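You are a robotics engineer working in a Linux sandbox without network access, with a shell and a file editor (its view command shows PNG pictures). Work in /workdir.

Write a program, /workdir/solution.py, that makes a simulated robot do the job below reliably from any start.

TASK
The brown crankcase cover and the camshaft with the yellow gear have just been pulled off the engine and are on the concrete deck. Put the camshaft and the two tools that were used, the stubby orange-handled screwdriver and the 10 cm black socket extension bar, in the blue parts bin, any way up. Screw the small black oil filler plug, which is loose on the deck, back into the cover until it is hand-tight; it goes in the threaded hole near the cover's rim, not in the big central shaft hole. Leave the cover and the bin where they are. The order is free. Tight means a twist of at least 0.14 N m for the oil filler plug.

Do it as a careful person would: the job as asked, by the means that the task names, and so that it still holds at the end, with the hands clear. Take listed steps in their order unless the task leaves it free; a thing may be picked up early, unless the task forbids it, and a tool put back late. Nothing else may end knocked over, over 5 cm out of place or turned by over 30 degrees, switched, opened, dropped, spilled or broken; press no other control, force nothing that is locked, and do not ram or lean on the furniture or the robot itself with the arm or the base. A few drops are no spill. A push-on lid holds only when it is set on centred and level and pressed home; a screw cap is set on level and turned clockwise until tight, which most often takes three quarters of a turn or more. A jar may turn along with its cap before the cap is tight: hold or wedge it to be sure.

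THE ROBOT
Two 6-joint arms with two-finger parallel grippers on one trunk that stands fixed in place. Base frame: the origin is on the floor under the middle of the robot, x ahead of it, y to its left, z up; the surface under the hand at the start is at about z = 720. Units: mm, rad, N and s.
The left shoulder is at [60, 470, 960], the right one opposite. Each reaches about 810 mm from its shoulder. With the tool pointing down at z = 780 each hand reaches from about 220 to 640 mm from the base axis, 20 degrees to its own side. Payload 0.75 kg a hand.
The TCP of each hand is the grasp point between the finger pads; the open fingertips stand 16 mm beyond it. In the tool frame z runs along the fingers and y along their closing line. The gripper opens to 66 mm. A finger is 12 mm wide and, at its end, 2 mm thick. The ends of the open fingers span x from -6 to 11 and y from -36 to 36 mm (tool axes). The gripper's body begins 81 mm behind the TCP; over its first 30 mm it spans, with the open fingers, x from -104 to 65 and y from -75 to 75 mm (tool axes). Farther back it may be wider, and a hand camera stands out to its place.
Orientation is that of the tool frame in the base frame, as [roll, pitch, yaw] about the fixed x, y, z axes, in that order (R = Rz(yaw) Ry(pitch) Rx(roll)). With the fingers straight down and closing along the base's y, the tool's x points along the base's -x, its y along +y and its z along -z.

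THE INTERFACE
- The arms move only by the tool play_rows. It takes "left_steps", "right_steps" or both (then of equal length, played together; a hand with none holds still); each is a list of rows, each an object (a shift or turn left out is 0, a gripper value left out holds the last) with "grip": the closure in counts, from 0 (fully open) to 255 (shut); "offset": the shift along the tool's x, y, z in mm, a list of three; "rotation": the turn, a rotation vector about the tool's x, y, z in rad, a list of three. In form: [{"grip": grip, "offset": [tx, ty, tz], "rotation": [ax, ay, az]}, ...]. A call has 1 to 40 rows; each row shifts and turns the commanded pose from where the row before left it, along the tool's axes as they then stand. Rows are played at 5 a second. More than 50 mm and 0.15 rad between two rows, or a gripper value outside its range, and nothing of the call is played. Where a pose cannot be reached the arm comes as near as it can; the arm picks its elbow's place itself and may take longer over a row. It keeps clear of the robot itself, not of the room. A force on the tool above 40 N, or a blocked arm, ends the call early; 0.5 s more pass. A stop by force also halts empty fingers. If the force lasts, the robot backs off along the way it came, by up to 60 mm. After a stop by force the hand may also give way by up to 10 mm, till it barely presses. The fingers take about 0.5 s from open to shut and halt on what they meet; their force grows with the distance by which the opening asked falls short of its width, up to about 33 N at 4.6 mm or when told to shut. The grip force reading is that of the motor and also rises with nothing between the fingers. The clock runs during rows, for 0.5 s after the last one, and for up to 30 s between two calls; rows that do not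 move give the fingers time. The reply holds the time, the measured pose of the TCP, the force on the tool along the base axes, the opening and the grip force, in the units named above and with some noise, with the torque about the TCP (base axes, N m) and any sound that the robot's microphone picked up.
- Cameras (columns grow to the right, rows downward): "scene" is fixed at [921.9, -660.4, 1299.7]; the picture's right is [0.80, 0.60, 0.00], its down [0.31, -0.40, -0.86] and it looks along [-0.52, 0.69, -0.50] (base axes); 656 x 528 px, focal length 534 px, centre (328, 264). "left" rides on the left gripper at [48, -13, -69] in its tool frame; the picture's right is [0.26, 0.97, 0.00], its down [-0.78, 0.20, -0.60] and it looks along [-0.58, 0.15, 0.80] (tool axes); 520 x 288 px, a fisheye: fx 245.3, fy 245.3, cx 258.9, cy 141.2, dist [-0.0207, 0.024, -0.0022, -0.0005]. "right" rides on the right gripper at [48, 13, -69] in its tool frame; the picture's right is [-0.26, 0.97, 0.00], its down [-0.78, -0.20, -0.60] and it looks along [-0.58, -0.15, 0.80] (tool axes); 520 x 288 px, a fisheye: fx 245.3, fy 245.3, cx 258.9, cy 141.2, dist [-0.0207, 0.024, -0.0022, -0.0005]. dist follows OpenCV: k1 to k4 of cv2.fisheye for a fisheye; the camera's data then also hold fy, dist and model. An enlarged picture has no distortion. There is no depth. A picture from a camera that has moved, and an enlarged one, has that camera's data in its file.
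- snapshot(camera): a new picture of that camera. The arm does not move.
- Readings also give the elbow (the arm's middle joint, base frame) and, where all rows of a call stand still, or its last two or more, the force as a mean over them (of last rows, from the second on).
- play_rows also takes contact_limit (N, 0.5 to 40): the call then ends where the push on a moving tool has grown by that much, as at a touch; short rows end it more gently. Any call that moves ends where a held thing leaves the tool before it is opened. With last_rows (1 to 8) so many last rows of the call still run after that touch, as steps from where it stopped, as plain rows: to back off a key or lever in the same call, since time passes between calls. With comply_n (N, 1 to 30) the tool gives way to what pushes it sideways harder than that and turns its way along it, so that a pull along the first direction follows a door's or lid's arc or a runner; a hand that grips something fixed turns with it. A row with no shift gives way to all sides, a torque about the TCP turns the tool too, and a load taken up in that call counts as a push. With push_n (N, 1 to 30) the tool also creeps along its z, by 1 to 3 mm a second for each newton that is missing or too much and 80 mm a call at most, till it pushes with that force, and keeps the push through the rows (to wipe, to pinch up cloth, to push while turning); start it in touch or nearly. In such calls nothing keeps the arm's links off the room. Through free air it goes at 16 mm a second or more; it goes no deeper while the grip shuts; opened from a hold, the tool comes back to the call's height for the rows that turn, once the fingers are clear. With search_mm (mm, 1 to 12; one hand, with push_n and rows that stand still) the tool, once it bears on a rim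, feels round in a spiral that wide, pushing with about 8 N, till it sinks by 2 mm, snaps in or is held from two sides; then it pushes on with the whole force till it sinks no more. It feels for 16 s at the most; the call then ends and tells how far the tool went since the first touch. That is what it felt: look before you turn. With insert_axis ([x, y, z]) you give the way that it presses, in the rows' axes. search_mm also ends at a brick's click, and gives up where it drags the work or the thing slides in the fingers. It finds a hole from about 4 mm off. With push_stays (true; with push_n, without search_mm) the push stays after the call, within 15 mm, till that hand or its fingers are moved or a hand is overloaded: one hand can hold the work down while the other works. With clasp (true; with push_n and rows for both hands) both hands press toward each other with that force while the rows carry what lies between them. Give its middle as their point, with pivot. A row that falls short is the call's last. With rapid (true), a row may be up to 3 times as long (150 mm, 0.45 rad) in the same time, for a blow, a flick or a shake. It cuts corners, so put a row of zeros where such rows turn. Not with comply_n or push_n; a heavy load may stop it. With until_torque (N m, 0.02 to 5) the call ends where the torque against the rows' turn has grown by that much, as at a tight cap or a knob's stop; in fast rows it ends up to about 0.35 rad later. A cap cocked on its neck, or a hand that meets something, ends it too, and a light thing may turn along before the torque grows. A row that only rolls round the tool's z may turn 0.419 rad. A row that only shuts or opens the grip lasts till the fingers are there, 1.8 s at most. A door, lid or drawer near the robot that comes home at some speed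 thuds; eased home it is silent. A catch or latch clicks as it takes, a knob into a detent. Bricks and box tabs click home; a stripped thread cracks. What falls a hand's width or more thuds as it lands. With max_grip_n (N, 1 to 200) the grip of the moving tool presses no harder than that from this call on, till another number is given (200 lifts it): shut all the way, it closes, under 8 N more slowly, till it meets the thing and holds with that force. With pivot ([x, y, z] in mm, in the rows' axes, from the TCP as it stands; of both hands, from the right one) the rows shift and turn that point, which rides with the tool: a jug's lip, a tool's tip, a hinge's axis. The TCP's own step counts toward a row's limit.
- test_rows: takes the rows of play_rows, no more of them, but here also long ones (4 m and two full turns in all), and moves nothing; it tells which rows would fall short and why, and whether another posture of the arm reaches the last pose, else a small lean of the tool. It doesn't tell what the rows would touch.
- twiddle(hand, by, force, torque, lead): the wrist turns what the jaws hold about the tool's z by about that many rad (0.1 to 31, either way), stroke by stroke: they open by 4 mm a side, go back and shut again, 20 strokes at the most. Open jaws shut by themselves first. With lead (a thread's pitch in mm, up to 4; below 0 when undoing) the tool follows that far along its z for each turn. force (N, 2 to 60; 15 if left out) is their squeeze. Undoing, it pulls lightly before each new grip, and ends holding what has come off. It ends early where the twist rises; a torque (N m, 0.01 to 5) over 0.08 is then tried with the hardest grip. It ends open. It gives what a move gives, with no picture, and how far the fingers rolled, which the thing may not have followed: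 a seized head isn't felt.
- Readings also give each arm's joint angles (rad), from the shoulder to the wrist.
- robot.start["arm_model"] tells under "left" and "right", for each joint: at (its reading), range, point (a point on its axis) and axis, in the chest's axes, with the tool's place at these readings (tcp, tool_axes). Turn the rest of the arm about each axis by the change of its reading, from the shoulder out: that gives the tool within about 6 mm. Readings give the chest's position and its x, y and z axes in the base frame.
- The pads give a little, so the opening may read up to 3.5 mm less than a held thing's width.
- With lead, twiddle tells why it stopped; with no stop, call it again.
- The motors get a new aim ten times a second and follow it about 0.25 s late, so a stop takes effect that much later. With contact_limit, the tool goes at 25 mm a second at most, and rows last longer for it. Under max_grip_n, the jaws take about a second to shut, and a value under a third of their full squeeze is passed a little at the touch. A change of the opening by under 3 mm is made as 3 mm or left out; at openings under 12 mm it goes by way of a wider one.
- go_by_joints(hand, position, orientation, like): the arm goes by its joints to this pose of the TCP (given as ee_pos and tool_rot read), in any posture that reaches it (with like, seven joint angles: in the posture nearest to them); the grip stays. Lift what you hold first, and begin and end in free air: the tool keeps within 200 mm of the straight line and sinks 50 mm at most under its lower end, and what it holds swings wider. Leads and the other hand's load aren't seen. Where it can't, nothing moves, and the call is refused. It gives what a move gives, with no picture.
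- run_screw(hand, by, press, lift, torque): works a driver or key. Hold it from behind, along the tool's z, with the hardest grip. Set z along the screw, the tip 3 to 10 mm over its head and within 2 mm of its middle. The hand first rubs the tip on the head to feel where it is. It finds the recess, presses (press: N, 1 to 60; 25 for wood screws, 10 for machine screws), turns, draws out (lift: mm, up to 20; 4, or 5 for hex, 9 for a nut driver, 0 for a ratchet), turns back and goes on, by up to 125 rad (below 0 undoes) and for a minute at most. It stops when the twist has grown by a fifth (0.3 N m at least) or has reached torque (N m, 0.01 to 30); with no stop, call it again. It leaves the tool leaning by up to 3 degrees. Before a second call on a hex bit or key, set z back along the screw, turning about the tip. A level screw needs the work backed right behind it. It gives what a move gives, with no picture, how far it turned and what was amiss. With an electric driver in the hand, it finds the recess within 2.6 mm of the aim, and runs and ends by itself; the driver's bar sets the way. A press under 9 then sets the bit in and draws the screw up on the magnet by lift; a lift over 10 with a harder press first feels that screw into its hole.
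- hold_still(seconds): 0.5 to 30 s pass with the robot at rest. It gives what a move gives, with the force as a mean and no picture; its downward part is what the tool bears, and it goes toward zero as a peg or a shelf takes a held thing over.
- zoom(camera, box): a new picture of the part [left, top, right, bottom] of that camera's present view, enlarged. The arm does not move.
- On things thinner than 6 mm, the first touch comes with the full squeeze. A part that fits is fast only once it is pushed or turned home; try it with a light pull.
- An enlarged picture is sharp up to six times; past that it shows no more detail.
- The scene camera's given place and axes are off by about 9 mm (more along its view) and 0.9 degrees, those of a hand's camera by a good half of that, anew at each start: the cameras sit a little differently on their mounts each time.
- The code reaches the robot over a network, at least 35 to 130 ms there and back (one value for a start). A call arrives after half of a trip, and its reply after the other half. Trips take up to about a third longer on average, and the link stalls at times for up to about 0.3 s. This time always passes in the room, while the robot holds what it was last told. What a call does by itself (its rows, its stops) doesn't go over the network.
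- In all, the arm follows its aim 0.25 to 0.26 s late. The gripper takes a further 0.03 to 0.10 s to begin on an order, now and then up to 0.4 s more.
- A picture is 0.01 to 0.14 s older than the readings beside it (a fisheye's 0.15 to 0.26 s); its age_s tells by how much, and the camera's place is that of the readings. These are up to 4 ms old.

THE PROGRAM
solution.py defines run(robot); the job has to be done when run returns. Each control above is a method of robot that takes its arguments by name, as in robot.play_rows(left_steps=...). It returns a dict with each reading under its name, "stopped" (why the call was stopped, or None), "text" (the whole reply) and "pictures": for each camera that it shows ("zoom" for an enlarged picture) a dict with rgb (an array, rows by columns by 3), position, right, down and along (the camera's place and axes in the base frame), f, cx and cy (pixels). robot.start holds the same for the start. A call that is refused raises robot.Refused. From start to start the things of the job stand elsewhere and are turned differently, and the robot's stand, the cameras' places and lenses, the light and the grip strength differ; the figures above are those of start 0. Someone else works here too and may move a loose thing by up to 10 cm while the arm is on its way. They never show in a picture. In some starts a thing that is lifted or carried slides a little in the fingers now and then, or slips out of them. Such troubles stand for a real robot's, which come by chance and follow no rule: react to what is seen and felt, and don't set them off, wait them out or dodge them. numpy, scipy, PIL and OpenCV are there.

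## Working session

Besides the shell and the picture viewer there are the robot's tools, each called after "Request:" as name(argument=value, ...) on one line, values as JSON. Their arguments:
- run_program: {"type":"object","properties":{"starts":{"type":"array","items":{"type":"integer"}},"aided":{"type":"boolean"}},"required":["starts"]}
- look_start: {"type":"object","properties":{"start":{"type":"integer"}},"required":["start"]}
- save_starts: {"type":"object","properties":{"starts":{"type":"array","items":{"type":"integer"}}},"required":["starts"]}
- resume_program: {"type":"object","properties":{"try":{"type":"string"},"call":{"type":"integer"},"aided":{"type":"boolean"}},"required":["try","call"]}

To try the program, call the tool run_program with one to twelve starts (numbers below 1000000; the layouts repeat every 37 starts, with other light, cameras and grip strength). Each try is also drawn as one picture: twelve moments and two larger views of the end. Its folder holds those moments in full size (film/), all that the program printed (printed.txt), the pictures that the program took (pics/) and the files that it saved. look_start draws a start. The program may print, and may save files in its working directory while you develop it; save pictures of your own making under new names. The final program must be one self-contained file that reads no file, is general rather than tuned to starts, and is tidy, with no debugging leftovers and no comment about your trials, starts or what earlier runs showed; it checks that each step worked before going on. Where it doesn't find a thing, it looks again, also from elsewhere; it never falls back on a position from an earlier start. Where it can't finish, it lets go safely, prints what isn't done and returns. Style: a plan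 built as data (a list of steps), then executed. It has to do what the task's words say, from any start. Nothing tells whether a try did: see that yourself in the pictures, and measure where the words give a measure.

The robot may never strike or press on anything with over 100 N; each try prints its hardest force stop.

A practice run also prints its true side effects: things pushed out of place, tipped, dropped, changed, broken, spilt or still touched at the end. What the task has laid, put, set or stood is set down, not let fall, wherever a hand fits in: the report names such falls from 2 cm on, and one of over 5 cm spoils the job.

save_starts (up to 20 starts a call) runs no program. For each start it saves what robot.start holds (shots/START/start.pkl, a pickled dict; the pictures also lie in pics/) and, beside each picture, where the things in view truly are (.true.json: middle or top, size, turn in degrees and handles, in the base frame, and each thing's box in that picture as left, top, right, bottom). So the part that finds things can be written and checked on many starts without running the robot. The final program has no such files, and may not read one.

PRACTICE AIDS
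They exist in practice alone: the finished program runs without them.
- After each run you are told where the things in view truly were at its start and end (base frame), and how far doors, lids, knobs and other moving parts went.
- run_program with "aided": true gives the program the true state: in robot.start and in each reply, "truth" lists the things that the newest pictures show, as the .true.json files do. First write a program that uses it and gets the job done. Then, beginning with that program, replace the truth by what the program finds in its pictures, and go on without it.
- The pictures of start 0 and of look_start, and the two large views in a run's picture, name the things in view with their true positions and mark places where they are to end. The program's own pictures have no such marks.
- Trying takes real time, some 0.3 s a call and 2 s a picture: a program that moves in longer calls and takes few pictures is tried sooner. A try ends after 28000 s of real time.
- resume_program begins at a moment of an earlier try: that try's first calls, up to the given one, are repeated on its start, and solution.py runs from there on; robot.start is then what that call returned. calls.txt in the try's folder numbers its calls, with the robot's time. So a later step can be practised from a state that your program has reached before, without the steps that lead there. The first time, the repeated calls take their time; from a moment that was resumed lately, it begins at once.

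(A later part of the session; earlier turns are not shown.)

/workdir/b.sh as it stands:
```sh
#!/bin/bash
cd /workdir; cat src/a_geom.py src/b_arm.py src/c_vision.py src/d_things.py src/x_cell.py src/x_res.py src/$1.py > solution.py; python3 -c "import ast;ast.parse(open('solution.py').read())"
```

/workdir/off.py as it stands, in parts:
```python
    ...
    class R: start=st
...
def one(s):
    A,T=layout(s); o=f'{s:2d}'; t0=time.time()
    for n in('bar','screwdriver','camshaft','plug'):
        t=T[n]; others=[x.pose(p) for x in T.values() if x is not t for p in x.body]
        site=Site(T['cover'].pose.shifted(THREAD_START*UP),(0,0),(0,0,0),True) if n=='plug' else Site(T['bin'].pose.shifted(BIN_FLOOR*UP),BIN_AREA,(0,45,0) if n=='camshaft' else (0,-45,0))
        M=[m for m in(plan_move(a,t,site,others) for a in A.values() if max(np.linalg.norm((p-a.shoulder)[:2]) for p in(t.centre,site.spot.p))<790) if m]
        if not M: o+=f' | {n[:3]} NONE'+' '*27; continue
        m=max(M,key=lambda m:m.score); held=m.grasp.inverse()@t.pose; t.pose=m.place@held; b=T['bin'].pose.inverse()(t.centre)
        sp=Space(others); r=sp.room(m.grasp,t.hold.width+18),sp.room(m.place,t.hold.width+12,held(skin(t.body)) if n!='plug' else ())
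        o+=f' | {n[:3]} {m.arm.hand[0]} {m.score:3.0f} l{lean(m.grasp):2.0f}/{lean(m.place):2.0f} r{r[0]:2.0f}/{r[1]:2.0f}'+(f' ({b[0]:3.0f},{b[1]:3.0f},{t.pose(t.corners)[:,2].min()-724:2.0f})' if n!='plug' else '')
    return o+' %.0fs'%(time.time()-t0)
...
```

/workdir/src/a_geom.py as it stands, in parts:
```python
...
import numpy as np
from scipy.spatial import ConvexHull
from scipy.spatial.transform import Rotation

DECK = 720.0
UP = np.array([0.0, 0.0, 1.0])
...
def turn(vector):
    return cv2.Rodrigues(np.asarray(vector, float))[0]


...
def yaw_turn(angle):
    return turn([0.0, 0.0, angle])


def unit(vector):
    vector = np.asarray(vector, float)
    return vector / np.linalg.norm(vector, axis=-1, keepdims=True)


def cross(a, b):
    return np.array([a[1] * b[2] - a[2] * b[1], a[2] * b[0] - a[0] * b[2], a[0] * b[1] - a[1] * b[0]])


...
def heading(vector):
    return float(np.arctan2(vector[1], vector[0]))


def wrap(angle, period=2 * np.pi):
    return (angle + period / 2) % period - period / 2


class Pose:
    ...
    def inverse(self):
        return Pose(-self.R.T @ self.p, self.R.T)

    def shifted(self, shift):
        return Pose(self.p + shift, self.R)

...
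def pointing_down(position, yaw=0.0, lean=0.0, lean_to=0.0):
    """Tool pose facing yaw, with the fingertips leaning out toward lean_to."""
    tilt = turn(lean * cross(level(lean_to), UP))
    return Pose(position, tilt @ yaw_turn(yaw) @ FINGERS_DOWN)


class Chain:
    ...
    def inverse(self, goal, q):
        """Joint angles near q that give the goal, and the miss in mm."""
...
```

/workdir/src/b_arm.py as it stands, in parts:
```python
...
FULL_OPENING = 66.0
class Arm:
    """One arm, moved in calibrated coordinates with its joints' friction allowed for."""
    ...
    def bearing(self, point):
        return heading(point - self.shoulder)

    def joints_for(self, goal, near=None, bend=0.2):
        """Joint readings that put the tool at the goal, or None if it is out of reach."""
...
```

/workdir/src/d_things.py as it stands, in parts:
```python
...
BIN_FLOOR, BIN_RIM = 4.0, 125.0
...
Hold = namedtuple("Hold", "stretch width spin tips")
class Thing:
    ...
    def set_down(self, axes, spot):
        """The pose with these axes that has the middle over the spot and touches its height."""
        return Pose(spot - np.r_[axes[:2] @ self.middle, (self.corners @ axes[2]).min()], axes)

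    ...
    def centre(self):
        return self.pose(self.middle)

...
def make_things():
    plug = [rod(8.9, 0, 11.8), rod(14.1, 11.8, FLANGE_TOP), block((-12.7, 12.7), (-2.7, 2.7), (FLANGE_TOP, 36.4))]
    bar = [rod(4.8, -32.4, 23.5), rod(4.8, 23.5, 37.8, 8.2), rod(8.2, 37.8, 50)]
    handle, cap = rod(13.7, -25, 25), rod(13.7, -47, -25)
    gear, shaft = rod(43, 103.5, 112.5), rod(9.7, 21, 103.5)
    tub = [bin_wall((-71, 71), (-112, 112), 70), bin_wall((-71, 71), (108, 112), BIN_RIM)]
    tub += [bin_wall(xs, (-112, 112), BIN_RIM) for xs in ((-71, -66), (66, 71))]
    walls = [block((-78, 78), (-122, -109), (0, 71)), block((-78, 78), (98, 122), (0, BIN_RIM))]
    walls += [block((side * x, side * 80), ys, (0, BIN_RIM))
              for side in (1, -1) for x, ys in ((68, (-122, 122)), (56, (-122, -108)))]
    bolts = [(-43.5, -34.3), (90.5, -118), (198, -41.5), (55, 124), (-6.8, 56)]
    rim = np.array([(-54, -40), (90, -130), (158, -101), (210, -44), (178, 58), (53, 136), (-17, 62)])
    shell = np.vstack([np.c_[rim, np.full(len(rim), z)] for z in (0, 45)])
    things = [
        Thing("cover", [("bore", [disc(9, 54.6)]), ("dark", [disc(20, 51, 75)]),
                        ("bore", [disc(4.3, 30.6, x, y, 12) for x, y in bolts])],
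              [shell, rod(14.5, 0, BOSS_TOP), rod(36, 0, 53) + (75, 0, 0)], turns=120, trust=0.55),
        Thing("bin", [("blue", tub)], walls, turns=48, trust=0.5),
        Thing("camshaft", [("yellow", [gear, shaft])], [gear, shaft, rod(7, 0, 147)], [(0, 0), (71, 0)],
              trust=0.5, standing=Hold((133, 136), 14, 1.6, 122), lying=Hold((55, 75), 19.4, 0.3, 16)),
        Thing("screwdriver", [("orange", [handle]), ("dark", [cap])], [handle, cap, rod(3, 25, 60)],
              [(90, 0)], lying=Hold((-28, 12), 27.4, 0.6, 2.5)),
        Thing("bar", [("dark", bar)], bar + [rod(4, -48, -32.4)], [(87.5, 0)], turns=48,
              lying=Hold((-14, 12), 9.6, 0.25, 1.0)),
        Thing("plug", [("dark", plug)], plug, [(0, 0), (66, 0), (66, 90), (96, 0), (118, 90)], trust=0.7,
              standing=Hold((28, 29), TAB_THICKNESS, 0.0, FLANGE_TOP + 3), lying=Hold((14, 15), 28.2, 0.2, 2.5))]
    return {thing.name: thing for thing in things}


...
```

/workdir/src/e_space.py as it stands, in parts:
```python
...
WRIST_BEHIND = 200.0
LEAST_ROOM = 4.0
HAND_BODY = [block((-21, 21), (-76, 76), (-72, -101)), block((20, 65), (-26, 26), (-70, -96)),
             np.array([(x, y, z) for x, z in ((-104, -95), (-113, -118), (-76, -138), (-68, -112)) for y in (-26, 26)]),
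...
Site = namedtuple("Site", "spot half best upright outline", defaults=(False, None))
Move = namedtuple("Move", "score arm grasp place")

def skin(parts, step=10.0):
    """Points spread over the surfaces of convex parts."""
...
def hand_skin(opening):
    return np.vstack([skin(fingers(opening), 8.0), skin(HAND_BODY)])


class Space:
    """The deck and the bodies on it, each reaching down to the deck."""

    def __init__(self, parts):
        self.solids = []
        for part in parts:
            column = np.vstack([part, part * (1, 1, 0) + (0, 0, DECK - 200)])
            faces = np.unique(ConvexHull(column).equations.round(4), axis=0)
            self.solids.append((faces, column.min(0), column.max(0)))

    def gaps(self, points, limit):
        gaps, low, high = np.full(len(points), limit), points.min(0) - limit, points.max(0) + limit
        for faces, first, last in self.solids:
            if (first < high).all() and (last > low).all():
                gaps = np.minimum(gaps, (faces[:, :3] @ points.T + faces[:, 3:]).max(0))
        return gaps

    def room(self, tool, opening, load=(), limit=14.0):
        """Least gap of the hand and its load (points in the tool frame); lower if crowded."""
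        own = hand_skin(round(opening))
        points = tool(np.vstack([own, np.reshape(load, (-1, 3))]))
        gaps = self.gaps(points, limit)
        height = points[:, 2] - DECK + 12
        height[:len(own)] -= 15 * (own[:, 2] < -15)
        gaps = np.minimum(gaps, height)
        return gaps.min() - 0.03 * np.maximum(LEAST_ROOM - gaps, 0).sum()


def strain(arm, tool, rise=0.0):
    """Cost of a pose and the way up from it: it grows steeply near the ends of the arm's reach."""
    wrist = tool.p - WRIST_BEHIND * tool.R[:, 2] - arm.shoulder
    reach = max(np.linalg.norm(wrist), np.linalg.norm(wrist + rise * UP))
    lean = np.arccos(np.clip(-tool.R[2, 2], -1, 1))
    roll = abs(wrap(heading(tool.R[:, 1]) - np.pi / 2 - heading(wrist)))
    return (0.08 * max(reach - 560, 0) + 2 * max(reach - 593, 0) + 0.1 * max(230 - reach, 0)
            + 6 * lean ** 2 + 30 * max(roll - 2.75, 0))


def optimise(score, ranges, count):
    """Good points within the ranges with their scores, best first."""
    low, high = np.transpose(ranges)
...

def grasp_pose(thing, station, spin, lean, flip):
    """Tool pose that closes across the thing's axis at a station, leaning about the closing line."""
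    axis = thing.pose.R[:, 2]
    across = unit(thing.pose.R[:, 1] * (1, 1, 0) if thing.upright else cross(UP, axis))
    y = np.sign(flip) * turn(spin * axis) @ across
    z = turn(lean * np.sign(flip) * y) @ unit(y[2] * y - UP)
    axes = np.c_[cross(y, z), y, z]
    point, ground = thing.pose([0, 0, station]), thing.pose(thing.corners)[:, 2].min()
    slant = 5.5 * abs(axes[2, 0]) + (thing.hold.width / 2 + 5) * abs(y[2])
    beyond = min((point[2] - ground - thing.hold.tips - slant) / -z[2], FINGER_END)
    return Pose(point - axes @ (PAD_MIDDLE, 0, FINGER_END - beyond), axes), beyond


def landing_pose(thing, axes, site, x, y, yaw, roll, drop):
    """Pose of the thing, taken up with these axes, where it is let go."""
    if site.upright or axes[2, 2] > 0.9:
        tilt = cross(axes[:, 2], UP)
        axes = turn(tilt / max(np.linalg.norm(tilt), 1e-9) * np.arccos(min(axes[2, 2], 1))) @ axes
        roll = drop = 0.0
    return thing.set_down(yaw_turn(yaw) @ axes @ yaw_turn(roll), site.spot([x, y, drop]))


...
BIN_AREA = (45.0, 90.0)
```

```bash
cd /workdir && python3 - <<'E'
s=open('src/a_geom.py').read()
s=s.replace("from scipy.spatial import ConvexHull\n","from scipy.optimize import minimize\nfrom scipy.spatial import ConvexHull\n")
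open('src/a_geom.py','w').write(s)
s=open('src/d_things.py').read()
s=s.replace("Hold((-28, 12), 27.4","Hold((-37, 15), 27.4").replace("Hold((-14, 12), 9.6","Hold((-24, 14), 9.6")
open('src/d_things.py','w').write(s)
s=open('src/e_space.py').read()
a=s.index('    def room(self'); b=s.index('def grasp_pose')
s=s[:a]+'''    def hand_gaps(self, tool, opening, load=()):
        """Gaps round the hand and its load (points in the tool frame), which may go near the deck."""
        own = hand_skin(round(opening))
        points = tool(np.vstack([own, np.reshape(load, (-1, 3))]))
        height = points[:, 2] - DECK + AMPLE_ROOM
        height[:len(own)] -= AMPLE_ROOM * (own[:, 2] < -15)
        return np.minimum(self.gaps(points, AMPLE_ROOM), height)


def crowding(gaps):
    """A smooth cost of narrow gaps."""
    return 5 * np.log1p(np.sum(np.exp((5 - gaps) / 2) - np.exp((5 - AMPLE_ROOM) / 2)))


def strain(arm, tool, rise=0.0):
    """Cost of a pose and the way up from it: it grows steeply near the ends of the arm's reach."""
    wrist = tool.p - WRIST_BEHIND * tool.R[:, 2] - arm.shoulder
    reach = max(np.linalg.norm(wrist), np.linalg.norm(wrist + rise * UP))
    roll = abs(wrap(heading(tool.R[:, 1]) - np.pi / 2 - heading(wrist)))
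    return (0.002 * max(reach - 550, 0) ** 2 + 0.3 * max(reach - 590, 0) ** 1.5 + 0.1 * max(230 - reach, 0)
            + 12 * (1 + tool.R[2, 2]) + 100 * max(roll - 2.7, 0) ** 2)


def optimise(cost, ranges, count, starts=8):
    """Good points within the ranges, the cheapest first."""
    low, high = np.transpose(ranges)

    def scaled(shares):
        return cost(low + shares * (high - low))

    drawn = sorted(np.random.default_rng(0).random((count, len(low))), key=scaled)
    found = [minimize(scaled, shares, method="L-BFGS-B", bounds=[(0, 1)] * len(low),
                      options={"eps": 1e-4, "maxfun": 40 * len(low), "ftol": 1e-4}).x for shares in drawn[:starts]]
    return [low + shares * (high - low) for shares in sorted(found + drawn[:20], key=scaled)]


'''+s[b:]
a=s.index('def landing_pose')
s=s[:a]+'''def landing_pose(thing, site, x, y, yaw, roll, slope, drop):
    """Pose of the thing where it is let go, and how far its middle then has to sink."""
    axes = thing.pose.R
    sideways = cross(axes[:, 2], UP)
    sideways /= max(np.linalg.norm(sideways), 1e-9)
    if site.upright or thing.upright:
        axes = turn(sideways * np.arccos(min(axes[2, 2], 1))) @ axes
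        return thing.set_down(yaw_turn(yaw) @ axes, site.spot([x, y, 0])), 0.0
    pose = thing.set_down(yaw_turn(yaw) @ turn(slope * sideways) @ axes @ yaw_turn(roll), site.spot([x, y, drop]))
    return pose, pose(thing.middle)[2] - site.spot.p[2] - thing.rests[-1](thing.middle)[2]


def plan_move(arm, thing, site, others):
    """The best way for the arm to take the thing (unless it holds it) to the site, or None."""
    space = Space(others)
    at_grasp = Space(others + [thing.pose(part) for part in thing.body if np.ptp(part[:, 0]) > FULL_OPENING])
    hold, surface = thing.hold, skin(thing.body) if any(site.half) else np.zeros((0, 3))
    rise = BIN_RIM + 15 if site.half == BIN_AREA else 30.0

    def move(values):
        grasp, beyond = (thing.pose @ arm.held.inverse(), 9.0) if arm.load else grasp_pose(thing, *values[6:])
        held = grasp.inverse() @ thing.pose
        landing, sink = landing_pose(thing, site, *values[:6])
        place = landing @ held.inverse()
        gaps = space.hand_gaps(place, hold.width + 12, held(surface))
        cost = strain(arm, place, rise) + 0.0003 * np.sum((values[:2] - site.best) ** 2)
        cost += 0.1 * sink + 0.02 * max(sink - 12, 0) ** 2 + 0.1 * values[5] + 0.02 * max(values[5] - 8, 0) ** 2
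        if site.outline is not None:
            cost += max(0, (site.outline @ [*landing(thing.middle)[:2], 1]).max())
            cost -= 0.15 * space.gaps(landing(surface), 80.0).min()
        if not arm.load:
            gaps = np.r_[gaps, at_grasp.hand_gaps(grasp, hold.width + 18)]
            cost += strain(arm, grasp, 30.0) + 12 * grasp.R[2, 1] ** 2 + 2 * max(4 - beyond, 0)
            cost += 0.002 * (values[6] - np.mean(hold.stretch)) ** 2
        return Move(cost + crowding(gaps), arm, grasp, place), gaps.min() >= LEAST_ROOM and sink < 45

    ranges = [(-site.half[0], site.half[0]), (-site.half[1], site.half[1]),
              (-3.5, 3.5), (-0.8, 0.8), (-0.9, 0.9), (0, 25)]
    if not arm.load:
        ranges += [hold.stretch, (-hold.spin, hold.spin), (-0.9, 0.9), (-1, 1)]
    for values in optimise(lambda values: move(values)[0].cost, ranges, 100 * len(ranges)):
        found, sound = move(values)
        poses = [found.place, found.place.shifted(rise * UP)]
        poses += [] if arm.load else [found.grasp, found.grasp.shifted(30 * UP)]
        if sound and all(arm.joints_for(pose) is not None for pose in poses):
            return found
    return None
'''
s=s.replace('LEAST_ROOM = 4.0\n','LEAST_ROOM, AMPLE_ROOM = 4.5, 20.0\nBIN_AREA = (45.0, 90.0)\n').replace('"score arm grasp place"','"cost arm grasp place"')
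open('src/e_space.py','w').write(s)
s=open('off.py').read()
s=s.replace("(0,0),(0,0,0),True","(0,0),(0,0),True").replace("(0,45,0) if n=='camshaft' else (0,-45,0)","(0,45) if n=='camshaft' else (0,-45)").replace("max(M,key=lambda m:m.score)","min(M,key=lambda m:m.cost)").replace("m.score","m.cost")
s=s.replace("sp.room(m.grasp,t.hold.width+18),sp.room(m.place,t.hold.width+12,held(skin(t.body)) if n!='plug' else ())","sp.hand_gaps(m.grasp,w+18).min(),sp.hand_gaps(m.place,w+12,held(skin(t.body)) if n!='plug' else ()).min()").replace("held=m.grasp","w=t.hold.width; held=m.grasp")
s=s.replace("-724:2.0f})' if n!='plug' else '')","-724:2.0f},{t.centre[2]-724-t.rests[0](t.middle)[2]:2.0f})' if n!='plug' else '')\n        if n in('bar','screwdriver'): ax=t.pose.R[:,2]; t.pose=t.set_down(yaw_turn(heading(ax))@t.rests[0].R,np.r_[t.centre[:2],724])")
open('off.py','w').write(s)
E
export OMP_NUM_THREADS=1 OPENBLAS_NUM_THREADS=1; timeout 570 python3 off.py
```

```text
 0 | bar NONE                            | scr NONE                            | cam l   7 l37/37 r20/15 (-10, 40, 0, 0) | plu r   1 l 4/ 4 r20/11 13s
 1 | bar l   4 l 9/19 r20/14 ( -4,-25, 1,11) | scr NONE                            | cam l   2 l13/13 r20/16 (  5, 39, 0, 0) | plu r   1 l11/11 r20/11 28s
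 2 | bar l   1 l 1/ 7 r20/13 (  5,-34, 0, 5) | scr l   3 l13/ 8 r20/14 (  1,  8, 0, 6) | cam l   2 l 5/ 5 r20/12 (  6, 41, 0, 0) | plu r   1 l 7/ 7 r16/11 27s
 3 | bar l   1 l 2/ 5 r16/15 (  4,-46, 0, 5) | scr l   2 l 9/15 r20/15 (  2,  3, 0, 4) | cam l   5 l29/29 r20/14 (  7, 39, 0, 0) | plu r   2 l16/16 r20/11 27s
 4 | bar l   4 l14/ 6 r15/12 (-10,-49, 0,12) | scr l   5 l13/ 2 r20/12 (  1, -2, 0, 9) | cam l   2 l15/15 r20/17 ( -9, 37, 0, 0) | plu r   1 l10/10 r20/11 26s
 5 | bar l   2 l 5/ 1 r20/13 (  4,-43, 0, 3) | scr l   1 l 3/ 7 r20/14 (  2, -3, 0, 3) | cam l   3 l19/19 r20/16 (  7, 35, 0, 0) | plu r   2 l18/18 r20/11 25s
 6 | bar l   2 l 6/ 9 r20/12 ( -2,-10, 0, 5) | scr l   7 l21/25 r13/13 ( -2,-53, 3, 6) | cam l   2 l13/13 r20/17 ( -8, 38, 0, 0) | plu r   6 l34/34 r12/11 27s
 7 | bar l   2 l10/ 6 r17/12 ( -8,-44, 1, 4) | scr l   1 l 3/ 7 r20/14 (  2, -4, 0, 3) | cam l   3 l21/21 r20/16 ( -7, 35, 0, 0) | plu r   1 l11/11 r20/11 25s
 8 | bar NONE                            | scr NONE                            | cam l   7 l37/37 r20/14 (  6, 41, 0, 0) | plu r   1 l 4/ 4 r20/11 10s
 9 | bar l   2 l10/10 r20/14 ( -0,-39, 0, 8) | scr l   6 l16/16 r20/11 (-10, -2, 3,15) | cam l   6 l33/33 r20/15 ( -8, 36, 0, 0) | plu r   1 l 9/ 9 r20/11 28s
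10 | bar l  18 l 5/35 r13/ 9 (  2, 22,16,23) | scr l   9 l22/20 r13/12 ( -0,-24, 7,13) | cam l   8 l28/28 r20/17 (  7,-64, 0, 0) | plu r   5 l34/34 r20/11 24s
11 | bar l   1 l 1/ 5 r20/13 (  5,-40, 0, 4) | scr l   4 l13/10 r13/12 ( -3,  2, 0, 9) | cam l   4 l23/23 r20/14 (  8, 37, 0, 0) | plu r   4 l30/30 r20/11 25s
12 | bar l   3 l 7/ 6 r20/12 (  6,-44, 2, 5) | scr l   4 l16/17 r20/12 ( 11,-18, 0,15) | cam l   5 l28/28 r20/16 (  9, 20, 0, 0) | plu r   1 l 6/ 6 r15/11 26s
13 | bar l   5 l12/ 9 r20/11 (  2,-43, 1,14) | scr l   5 l11/26 r20/13 ( -0,-13, 0,11) | cam l   6 l33/33 r20/15 (  9, 26, 0, 0) | plu r   1 l15/15 r20/11 25s
14 | bar l  16 l13/15 r20/ 8 (  9,-12, 0,18) | scr l   7 l15/19 r20/12 ( 11,-45, 1,17) | cam l   4 l25/25 r20/16 ( 10, 36, 0, 0) | plu r  10 l47/47 r20/11 25s
15 | bar l  15 l 8/24 r20/ 8 ( -4,-21, 9,18) | scr NONE                            | cam l   5 l29/29 r20/15 ( 10, 39, 0, 0) | plu r   1 l15/15 r20/11 22s
16 | bar l   4 l11/14 r20/14 ( -4,-38, 1,11) | scr l   7 l21/22 r20/11 (-12,-20, 3,18) | cam l   7 l22/22 r20/16 ( -7,-64,-0,-0) | plu NONE                            27s
17 | bar NONE                            | scr NONE                            | cam r   9 l43/43 r20/15 (-11,  2, 0, 0) | plu r   1 l 8/ 8 r20/11 12s
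18 | bar NONE                            | scr NONE                            | cam l   8 l40/40 r20/15 (-11, 32, 0, 0) | plu r   4 l31/31 r20/11 12s
19 | bar l   7 l12/ 6 r20/10 ( -3,-17, 5,10) | scr l   6 l 5/27 r20/13 ( -0, 16, 0, 4) | cam l   6 l21/21 r20/15 (-10,-42, 0, 0) | plu r   1 l14/14 r20/11 15s
20 | bar l   1 l 1/ 5 r20/14 (  5,-45, 0, 5) | scr l   1 l 5/ 7 r20/14 ( -2, -5, 0, 3) | cam l   3 l18/18 r20/17 (  9, 34, 0, 0) | plu r   8 l43/43 r20/11 14s
21 | bar l   3 l 6/ 5 r20/13 (  5,-44, 2, 4) | scr l   4 l15/13 r20/13 (  8,-19, 2,15) | cam l   4 l26/26 r20/16 (  9, 19, 0, 0) | plu r   1 l 8/ 8 r20/11 15s
22 | bar NONE                            | scr NONE                            | cam l   6 l32/32 r20/15 (  9, 40, 0,-0) | plu r   5 l31/31 r16/11 10s
23 | bar NONE                            | scr NONE                            | cam l   6 l33/33 r20/15 (  9, 41, 0, 0) | plu r   6 l35/35 r16/11 10s
24 | bar l  12 l 7/27 r20/ 8 ( -7,-32, 8,15) | scr l  16 l24/28 r20/12 (  1, 38, 0,28) | cam l  14 l47/47 r20/12 ( -7,-56, 0, 0) | plu r   3 l24/24 r20/11 13s
25 | bar l   4 l 6/15 r20/13 ( -6,-38, 0,10) | scr l  10 l21/24 r20/10 (  4, 10, 4,14) | cam l   7 l21/21 r20/15 (  7,-64, 0, 0) | plu r   1 l 6/ 6 r20/11 15s
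26 | bar l   4 l 9/11 r20/13 ( -2,-41, 5,11) | scr l   6 l20/22 r14/13 (  2, -9, 4,13) | cam l   7 l21/21 r20/14 ( -8,-66, 0, 0) | plu r   1 l 3/ 3 r18/11 15s
27 | bar l   4 l 7/25 r20/12 (  3,-32, 0,12) | scr l   7 l16/37 r20/14 (  0,-60, 4,18) | cam l   3 l19/19 r20/16 (  8, 39, 0, 0) | plu r   1 l 4/ 4 r20/11 13s
28 | bar NONE                            | scr NONE                            | cam l   8 l38/38 r20/15 (-11, 22, 0, 0) | plu r   5 l33/33 r20/11 10s
29 | bar l   1 l 1/ 5 r20/14 ( -5,-46, 0, 4) | scr l   3 l19/11 r20/13 ( -8,-16, 0,15) | cam l   3 l20/20 r20/16 ( -8, 23, 0, 0) | plu NONE                            14s
30 | bar l  13 l 9/18 r20/10 ( -6,-17, 4,25) | scr NONE                            | cam l   5 l28/28 r20/16 (-10, 38, 0, 0) | plu r   1 l 4/ 4 r20/11 12s
31 | bar l   1 l 4/ 6 r20/14 (  5,-44, 0, 4) | scr l   2 l 5/15 r18/14 ( -2, -1, 0, 3) | cam l   5 l28/28 r20/15 ( -8, 36, 0, 0) | plu r   7 l39/39 r20/11 14s
32 | bar l  11 l 5/22 r13/ 9 (  3,-25, 5,14) | scr l  14 l18/34 r20/ 9 (  1,-56, 5,18) | cam l   4 l26/26 r20/16 ( 10, 39, 0, 0) | plu r   1 l 4/ 4 r20/11 14s
33 | bar l   6 l12/10 r20/12 (  1,-40, 2,10) | scr l  11 l10/23 r13/11 (  2,-23,12,18) | cam l   5 l30/30 r20/15 (-10, 18, 0, 0) | plu r   1 l13/13 r20/11 15s
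34 | bar l  27 l25/23 r19/ 5 (-20,-33,10,22) | scr l   9 l23/12 r20/11 ( -0,-38, 5,17) | cam l   6 l33/33 r20/15 (-10, 12, 0, 0) | plu r   1 l 4/ 4 r20/11 15s
35 | bar l  17 l 6/17 r 7/ 5 (-23,-24,10,18) | scr l  15 l25/16 r10/ 7 (-11,  9, 5,16) | cam l   4 l19/19 r20/14 ( 10,-24, 0, 0) | plu r   1 l12/12 r20/11 14s
36 | bar NONE                            | scr l   8 l15/22 r20/12 ( 12,-19, 0,19) | cam l   6 l32/32 r20/15 ( 11, 22, 0, 0) | plu r   1 l 8/ 8 r20/11 11s
```

```bash
cd /workdir && python3 - <<'E'
s=open('src/e_space.py').read()
s=s.replace('''    return 5 * np.log1p(np.sum(np.exp((5 - gaps) / 2) - np.exp((5 - AMPLE_ROOM) / 2)))
''','''    return (5 * np.log1p(np.sum(np.exp((5 - gaps) / 2) - np.exp((5 - AMPLE_ROOM) / 2)))
            + 0.5 * np.maximum(6 - gaps, 0).sum())
''')
a=s.index('def optimise'); b=s.index('def grasp_pose')
s=s[:a]+'''def optimise(cost, ranges, rounds):
    """Good points within the ranges, the cheapest first, by evolving a crowd of them."""
    low, high = np.transpose(ranges)
    random = np.random.default_rng(0)
    crowd = sorted(((cost(x), tuple(x)) for x in random.uniform(low, high, (20 * rounds, len(low)))))
    for size, spread in ((24, 0.15), (10, 0.06), (4, 0.03)):
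        for k, (value, x) in enumerate(crowd[:size]):
            step, stride = spread, np.zeros(len(low))
            for _ in range(24 * rounds // size):
                change = step * (high - low) * random.normal(size=len(low)) * (random.random(len(low)) < 0.5)
                ahead = np.clip(x + change + stride * random.normal(1, 1), low, high)
                trial = cost(ahead)
                if trial < value:
                    value, x, stride, step = trial, tuple(ahead), 0.5 * (stride + ahead - x), step * 1.3
                else:
                    stride, step = 0.8 * stride, step * 0.95
            crowd[k] = value, x
        crowd.sort()
    return [np.array(x) for _, x in crowd[:24]]


'''+s[b:]
s=s.replace("(-0.9, 0.9), (0, 25)]","(-1.2, 1.2), (0, 35)]").replace("ranges, 100 * len(ranges))","ranges, 6 * len(ranges) if not (site.upright or thing.upright) else 20)")
s=s.replace("cost += 0.1 * sink + 0.02 * max(sink - 12, 0) ** 2 + 0.1 * values[5] + 0.02 * max(values[5] - 8, 0) ** 2","cost += 0.1 * sink + 0.4 * max(sink - 12, 0) + 0.1 * values[5] + 0.4 * max(values[5] - 8, 0)")
open('src/e_space.py','w').write(s)
s=open('src/a_geom.py').read()
s=s.replace("from scipy.optimize import minimize\n","")
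open('src/a_geom.py','w').write(s)
E
export OMP_NUM_THREADS=1 OPENBLAS_NUM_THREADS=1; timeout 570 python3 off.py 0 1 8 10 14 15 17 18 22 23 24 28 30 34 35 36
```

```text
 0 | bar NONE                            | scr l  21 l21/41 r20/13 (  2,-15, 0,33) | cam l   7 l38/38 r20/14 (-11, 40, 0, 0) | plu r   1 l 4/ 4 r20/11 12s
 1 | bar l   3 l 5/16 r20/12 ( -8,-19, 0, 5) | scr l  11 l31/21 r11/11 (  1,-47, 0,19) | cam l   2 l13/13 r20/16 (  4, 39, 0, 0) | plu r   1 l11/11 r20/11 24s
 8 | bar NONE                            | scr l  23 l21/36 r20/12 (  5, 35, 1,33) | cam l  16 l47/47 r20/ 6 (-18,  6, 0, 0) | plu r   1 l 4/ 4 r20/11 13s
10 | bar l  10 l11/17 r14/ 9 ( 12,-37, 5,12) | scr l  10 l25/28 r20/11 ( 15,-12, 0,15) | cam l   8 l28/28 r20/16 (  7,-63, 0, 0) | plu r   5 l34/34 r20/11 18s
14 | bar l  12 l14/14 r20/10 ( -1,-28, 0,21) | scr l   9 l13/20 r20/12 ( 13,-60, 0,17) | cam l   4 l26/26 r20/16 ( 10, 35, 0, 0) | plu r  10 l47/47 r20/11 22s
15 | bar l  15 l11/22 r20/10 (  8, -3, 0,25) | scr l  15 l19/27 r20/10 (  9, 27, 0,25) | cam l   8 l36/36 r20/15 ( 10,-28, 0, 0) | plu r   1 l15/15 r20/11 18s
17 | bar r  36 l24/38 r10/ 8 ( 26,-71, 3,41) | scr NONE                            | cam r   9 l43/43 r20/15 (-11,  5, 0, 0) | plu r   1 l 8/ 8 r20/11 21s
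18 | bar l  31 l16/39 r20/10 ( 15,-27, 6,43) | scr l  22 l22/42 r20/12 (  2,-46, 0,33) | cam l   8 l40/40 r20/14 (-11, 29, 0, 0) | plu r   4 l31/31 r20/11 18s
22 | bar l  27 l22/38 r20/ 7 (-10,-42, 4,25) | scr l  20 l22/32 r20/12 ( -2, 37, 1,32) | cam l  15 l47/47 r20/ 9 ( 15,-34, 0, 0) | plu r   5 l31/31 r16/11 21s
23 | bar l  29 l18/37 r10/ 6 ( 13,-38, 8,29) | scr l  28 l20/46 r 7/ 8 ( -5, -7, 7,33) | cam l   6 l34/34 r20/13 (  2, 42, 0, 0) | plu r   6 l35/35 r16/11 22s
24 | bar l  12 l 5/29 r20/ 7 ( -3,-28, 4,11) | scr l  17 l25/23 r20/12 ( -0, 47, 0,27) | cam l  14 l45/45 r20/11 (  2,-50, 0, 0) | plu r   3 l24/24 r20/11 22s
28 | bar l  26 l 8/32 r20/ 9 (  3, -8, 6,36) | scr l  19 l18/37 r20/11 ( -9,-48, 0,29) | cam l   8 l39/39 r20/15 (-10, 25, 0, 0) | plu r   5 l33/33 r20/11 22s
30 | bar l  14 l12/20 r20/10 ( -4,-22, 0,24) | scr l  11 l14/22 r20/10 (-14,  1, 0,17) | cam l   5 l28/28 r20/14 (-10, 39, 0, 0) | plu r   1 l 4/ 4 r20/11 23s
34 | bar l   7 l11/12 r20/11 ( -2,-40, 7,12) | scr l   8 l12/21 r14/11 (-14,-62, 0,17) | cam l   6 l30/30 r20/16 ( -9, -6, 0, 0) | plu r   1 l 4/ 4 r20/11 18s
35 | bar l   7 l 8/ 6 r16/12 ( -6,-51, 5, 5) | scr l   5 l17/ 8 r12/12 ( -2,-12, 0,12) | cam l   3 l23/23 r20/16 (  9, 32, 0, 0) | plu r   1 l12/12 r20/11 14s
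36 | bar l  16 l 7/17 r20/ 6 (-10,-20, 3,12) | scr l  11 l15/23 r20/10 (  9,  8, 0,18) | cam l   7 l35/35 r20/10 (  6, 42, 0, 0) | plu r   1 l 8/ 8 r20/11 14s
```

```bash
cd /workdir
python3 - <<'E'
s=open('src/e_space.py').read()
a=s.index('class Space:'); b=s.index('def strain')
s=s[:a]+'''class Space:
    """The deck and the bodies on it, each taken as a column that reaches down to the deck."""

    def __init__(self, parts):
        self.columns = [(np.unique(ConvexHull(part[:, :2]).equations.round(3), axis=0), part.min(0), part.max(0))
                        for part in parts]

    def margins(self, points, limit):
        """For each column near the points, how far they are beside it and above it."""
        low, high = points.min(0) - limit, points.max(0) + limit
        for sides, first, last in self.columns:
            if (first[:2] < high[:2]).all() and (last > low).all():
                yield (sides[:, :2] @ points[:, :2].T + sides[:, 2:]).max(0), points[:, 2] - last[2]

    def gaps(self, points, limit=AMPLE_ROOM):
        gaps = np.full(len(points), limit)
        for beside, above in self.margins(points, limit):
            gaps = np.minimum(gaps, np.maximum(beside, above))
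        return gaps

    def hand_gaps(self, tool, opening, load=NOTHING):
        """Gaps round the hand and its load (points in the tool frame), which may go near the deck."""
        own = hand_skin(round(opening))
        points = tool(np.vstack([own, load]))
        height = points[:, 2] - DECK + AMPLE_ROOM
        height[:len(own)] -= AMPLE_ROOM * (own[:, 2] < -15)
        return np.minimum(self.gaps(points), height)

    def lift_needed(self, points):
        """How far the points have to be raised to be well clear of every column."""
        return max([0.0] + [np.max(GOOD_ROOM - above - 9 * np.maximum(beside - GOOD_ROOM, 0))
                            for beside, above in self.margins(points, AMPLE_ROOM)])


def crowding(gaps):
    """A smooth cost of narrow gaps."""
    return (5 * np.log1p(np.sum(np.exp((5 - gaps) / 2) - np.exp((5 - AMPLE_ROOM) / 2)))
            + 0.5 * np.maximum(6 - gaps, 0).sum())


'''+s[b:]
s=s.replace("LEAST_ROOM, AMPLE_ROOM = 4.5, 20.0\n","LEAST_ROOM, GOOD_ROOM, AMPLE_ROOM = 4.5, 8.0, 20.0\nNOTHING = np.zeros((0, 3))\n")
a=s.index('def landing_pose')
s=s[:a]+'''def landing_pose(thing, held, site, x, y, yaw, lean, lean_to):
    """Pose of the held thing as it touches the site."""
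    if site.upright or thing.upright:
        axes = thing.pose.R
        sideways = cross(axes[:, 2], UP)
        tilt = np.arctan2(np.linalg.norm(sideways), axes[2, 2])
        axes = yaw_turn(yaw) @ turn(tilt * unit(sideways + 1e-12)) @ axes
    else:
        axes = pointing_down(site.spot.p, yaw, lean, lean_to).R @ held.R
    return thing.set_down(axes, site.spot([x, y, 0]))


def plan_move(arm, thing, site, others):
    """The best way for the arm to take the thing (unless it holds it) to the site, or None."""
    space = Space(others)
    at_grasp = Space(others + [thing.pose(part) for part in thing.body if np.ptp(part[:, 0]) > FULL_OPENING])
    hold, surface = thing.hold, skin(thing.body) if any(site.half) else NOTHING
    rise = BIN_RIM + 15 if site.half == BIN_AREA else 30.0
    stands = site.upright or thing.upright

    def move(values):
        grasp, beyond = (thing.pose @ arm.held.inverse(), 9.0) if arm.load else grasp_pose(thing, *values[5:])
        held = grasp.inverse() @ thing.pose
        landing = landing_pose(thing, held, site, *values[:5])
        place, drop, sink = landing @ held.inverse(), 0.0, 0.0
        if stands:
            gaps = space.hand_gaps(place, hold.width + 12, held(surface))
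        else:
            drop = space.lift_needed(np.vstack([place(hand_skin(round(hold.width + 12))), landing(surface)]))
            sink = drop + max(landing(thing.middle)[2] - site.spot.p[2] - thing.rests[-1](thing.middle)[2], 0)
            place, gaps = place.shifted(drop * UP), np.array([AMPLE_ROOM])
        cost = strain(arm, place, rise) + 0.0003 * np.sum((values[:2] - site.best) ** 2)
        cost += 0.1 * (sink + drop) + 0.3 * max(sink - 15, 0) + 0.6 * max(drop - 10, 0)
        if site.outline is not None:
            cost += max(0, (site.outline @ [*landing(thing.middle)[:2], 1]).max())
            cost -= 0.15 * space.gaps(landing(surface), 80.0).min()
        if not arm.load:
            gaps = np.r_[gaps, at_grasp.hand_gaps(grasp, hold.width + 18)]
            cost += strain(arm, grasp, 30.0) + 12 * grasp.R[2, 1] ** 2 + 2 * max(4 - beyond, 0)
            cost += 0.002 * (values[5] - np.mean(hold.stretch)) ** 2
        return Move(cost + crowding(gaps), arm, grasp, place), gaps.min() >= LEAST_ROOM and sink < 46

    out = arm.bearing(site.spot.p)
    ranges = [(-site.half[0], site.half[0]), (-site.half[1], site.half[1]),
              (out - 3.3, out + 3.3), (-0.2, 0.9), (out - 1, out + 1)]
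    if not arm.load:
        ranges += [hold.stretch, (-hold.spin, hold.spin), (-0.9, 0.9), (-1, 1)]
    for values in optimise(lambda values: move(values)[0].cost, ranges, 30 if stands else 8 * len(ranges)):
        found, sound = move(values)
        poses = [found.place, found.place.shifted(rise * UP)]
        poses += [] if arm.load else [found.grasp, found.grasp.shifted(30 * UP)]
        if sound and all(arm.joints_for(pose) is not None for pose in poses):
            return found
    return None
'''
open('src/e_space.py','w').write(s)
E
export OMP_NUM_THREADS=1 OPENBLAS_NUM_THREADS=1; timeout 570 python3 off.py 0 1 8 10 14 15 17 18 22 23 24 28 30 34 35 36
```

```text
multiprocessing.pool.RemoteTraceback: 
"""
Traceback (most recent call last):
  File "/workdir/off.py", line 25, in one
    sp=Space(others); r=sp.hand_gaps(m.grasp,w+18).min(),sp.hand_gaps(m.place,w+12,held(skin(t.body)) if n!='plug' else ()).min()
                                                         ~~~~~~~~~~~~^^^^^^^^^^^^^^^^^^^^^^^^^^^^^^^^^^^^^^^^^^^^^^^^^^^^^^
  File "<string>", line 61, in hand_gaps
ValueError: all the input array dimensions except for the concatenation axis must match exactly, but along dimension 1, the array at index 0 has size 3 and the array at index 1 has size 0
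"""

The above exception was the direct cause of the following exception:

Traceback (most recent call last):
  File "/workdir/off.py", line 31, in <module>
    for o in Pool().imap(one,[int(a) for a in sys.argv[1:]] or range(37)): print(o,flush=True)
             ~~~~~~~~~~~^^^^^^^^^^^^^^^^^^^^^^^^^^^^^^^^^^^^^^^^^^^^^^^^^
ValueError: all the input array dimensions except for the concatenation axis must match exactly, but along dimension 1, the array at index 0 has size 3 and the array at index 1 has size 0
```

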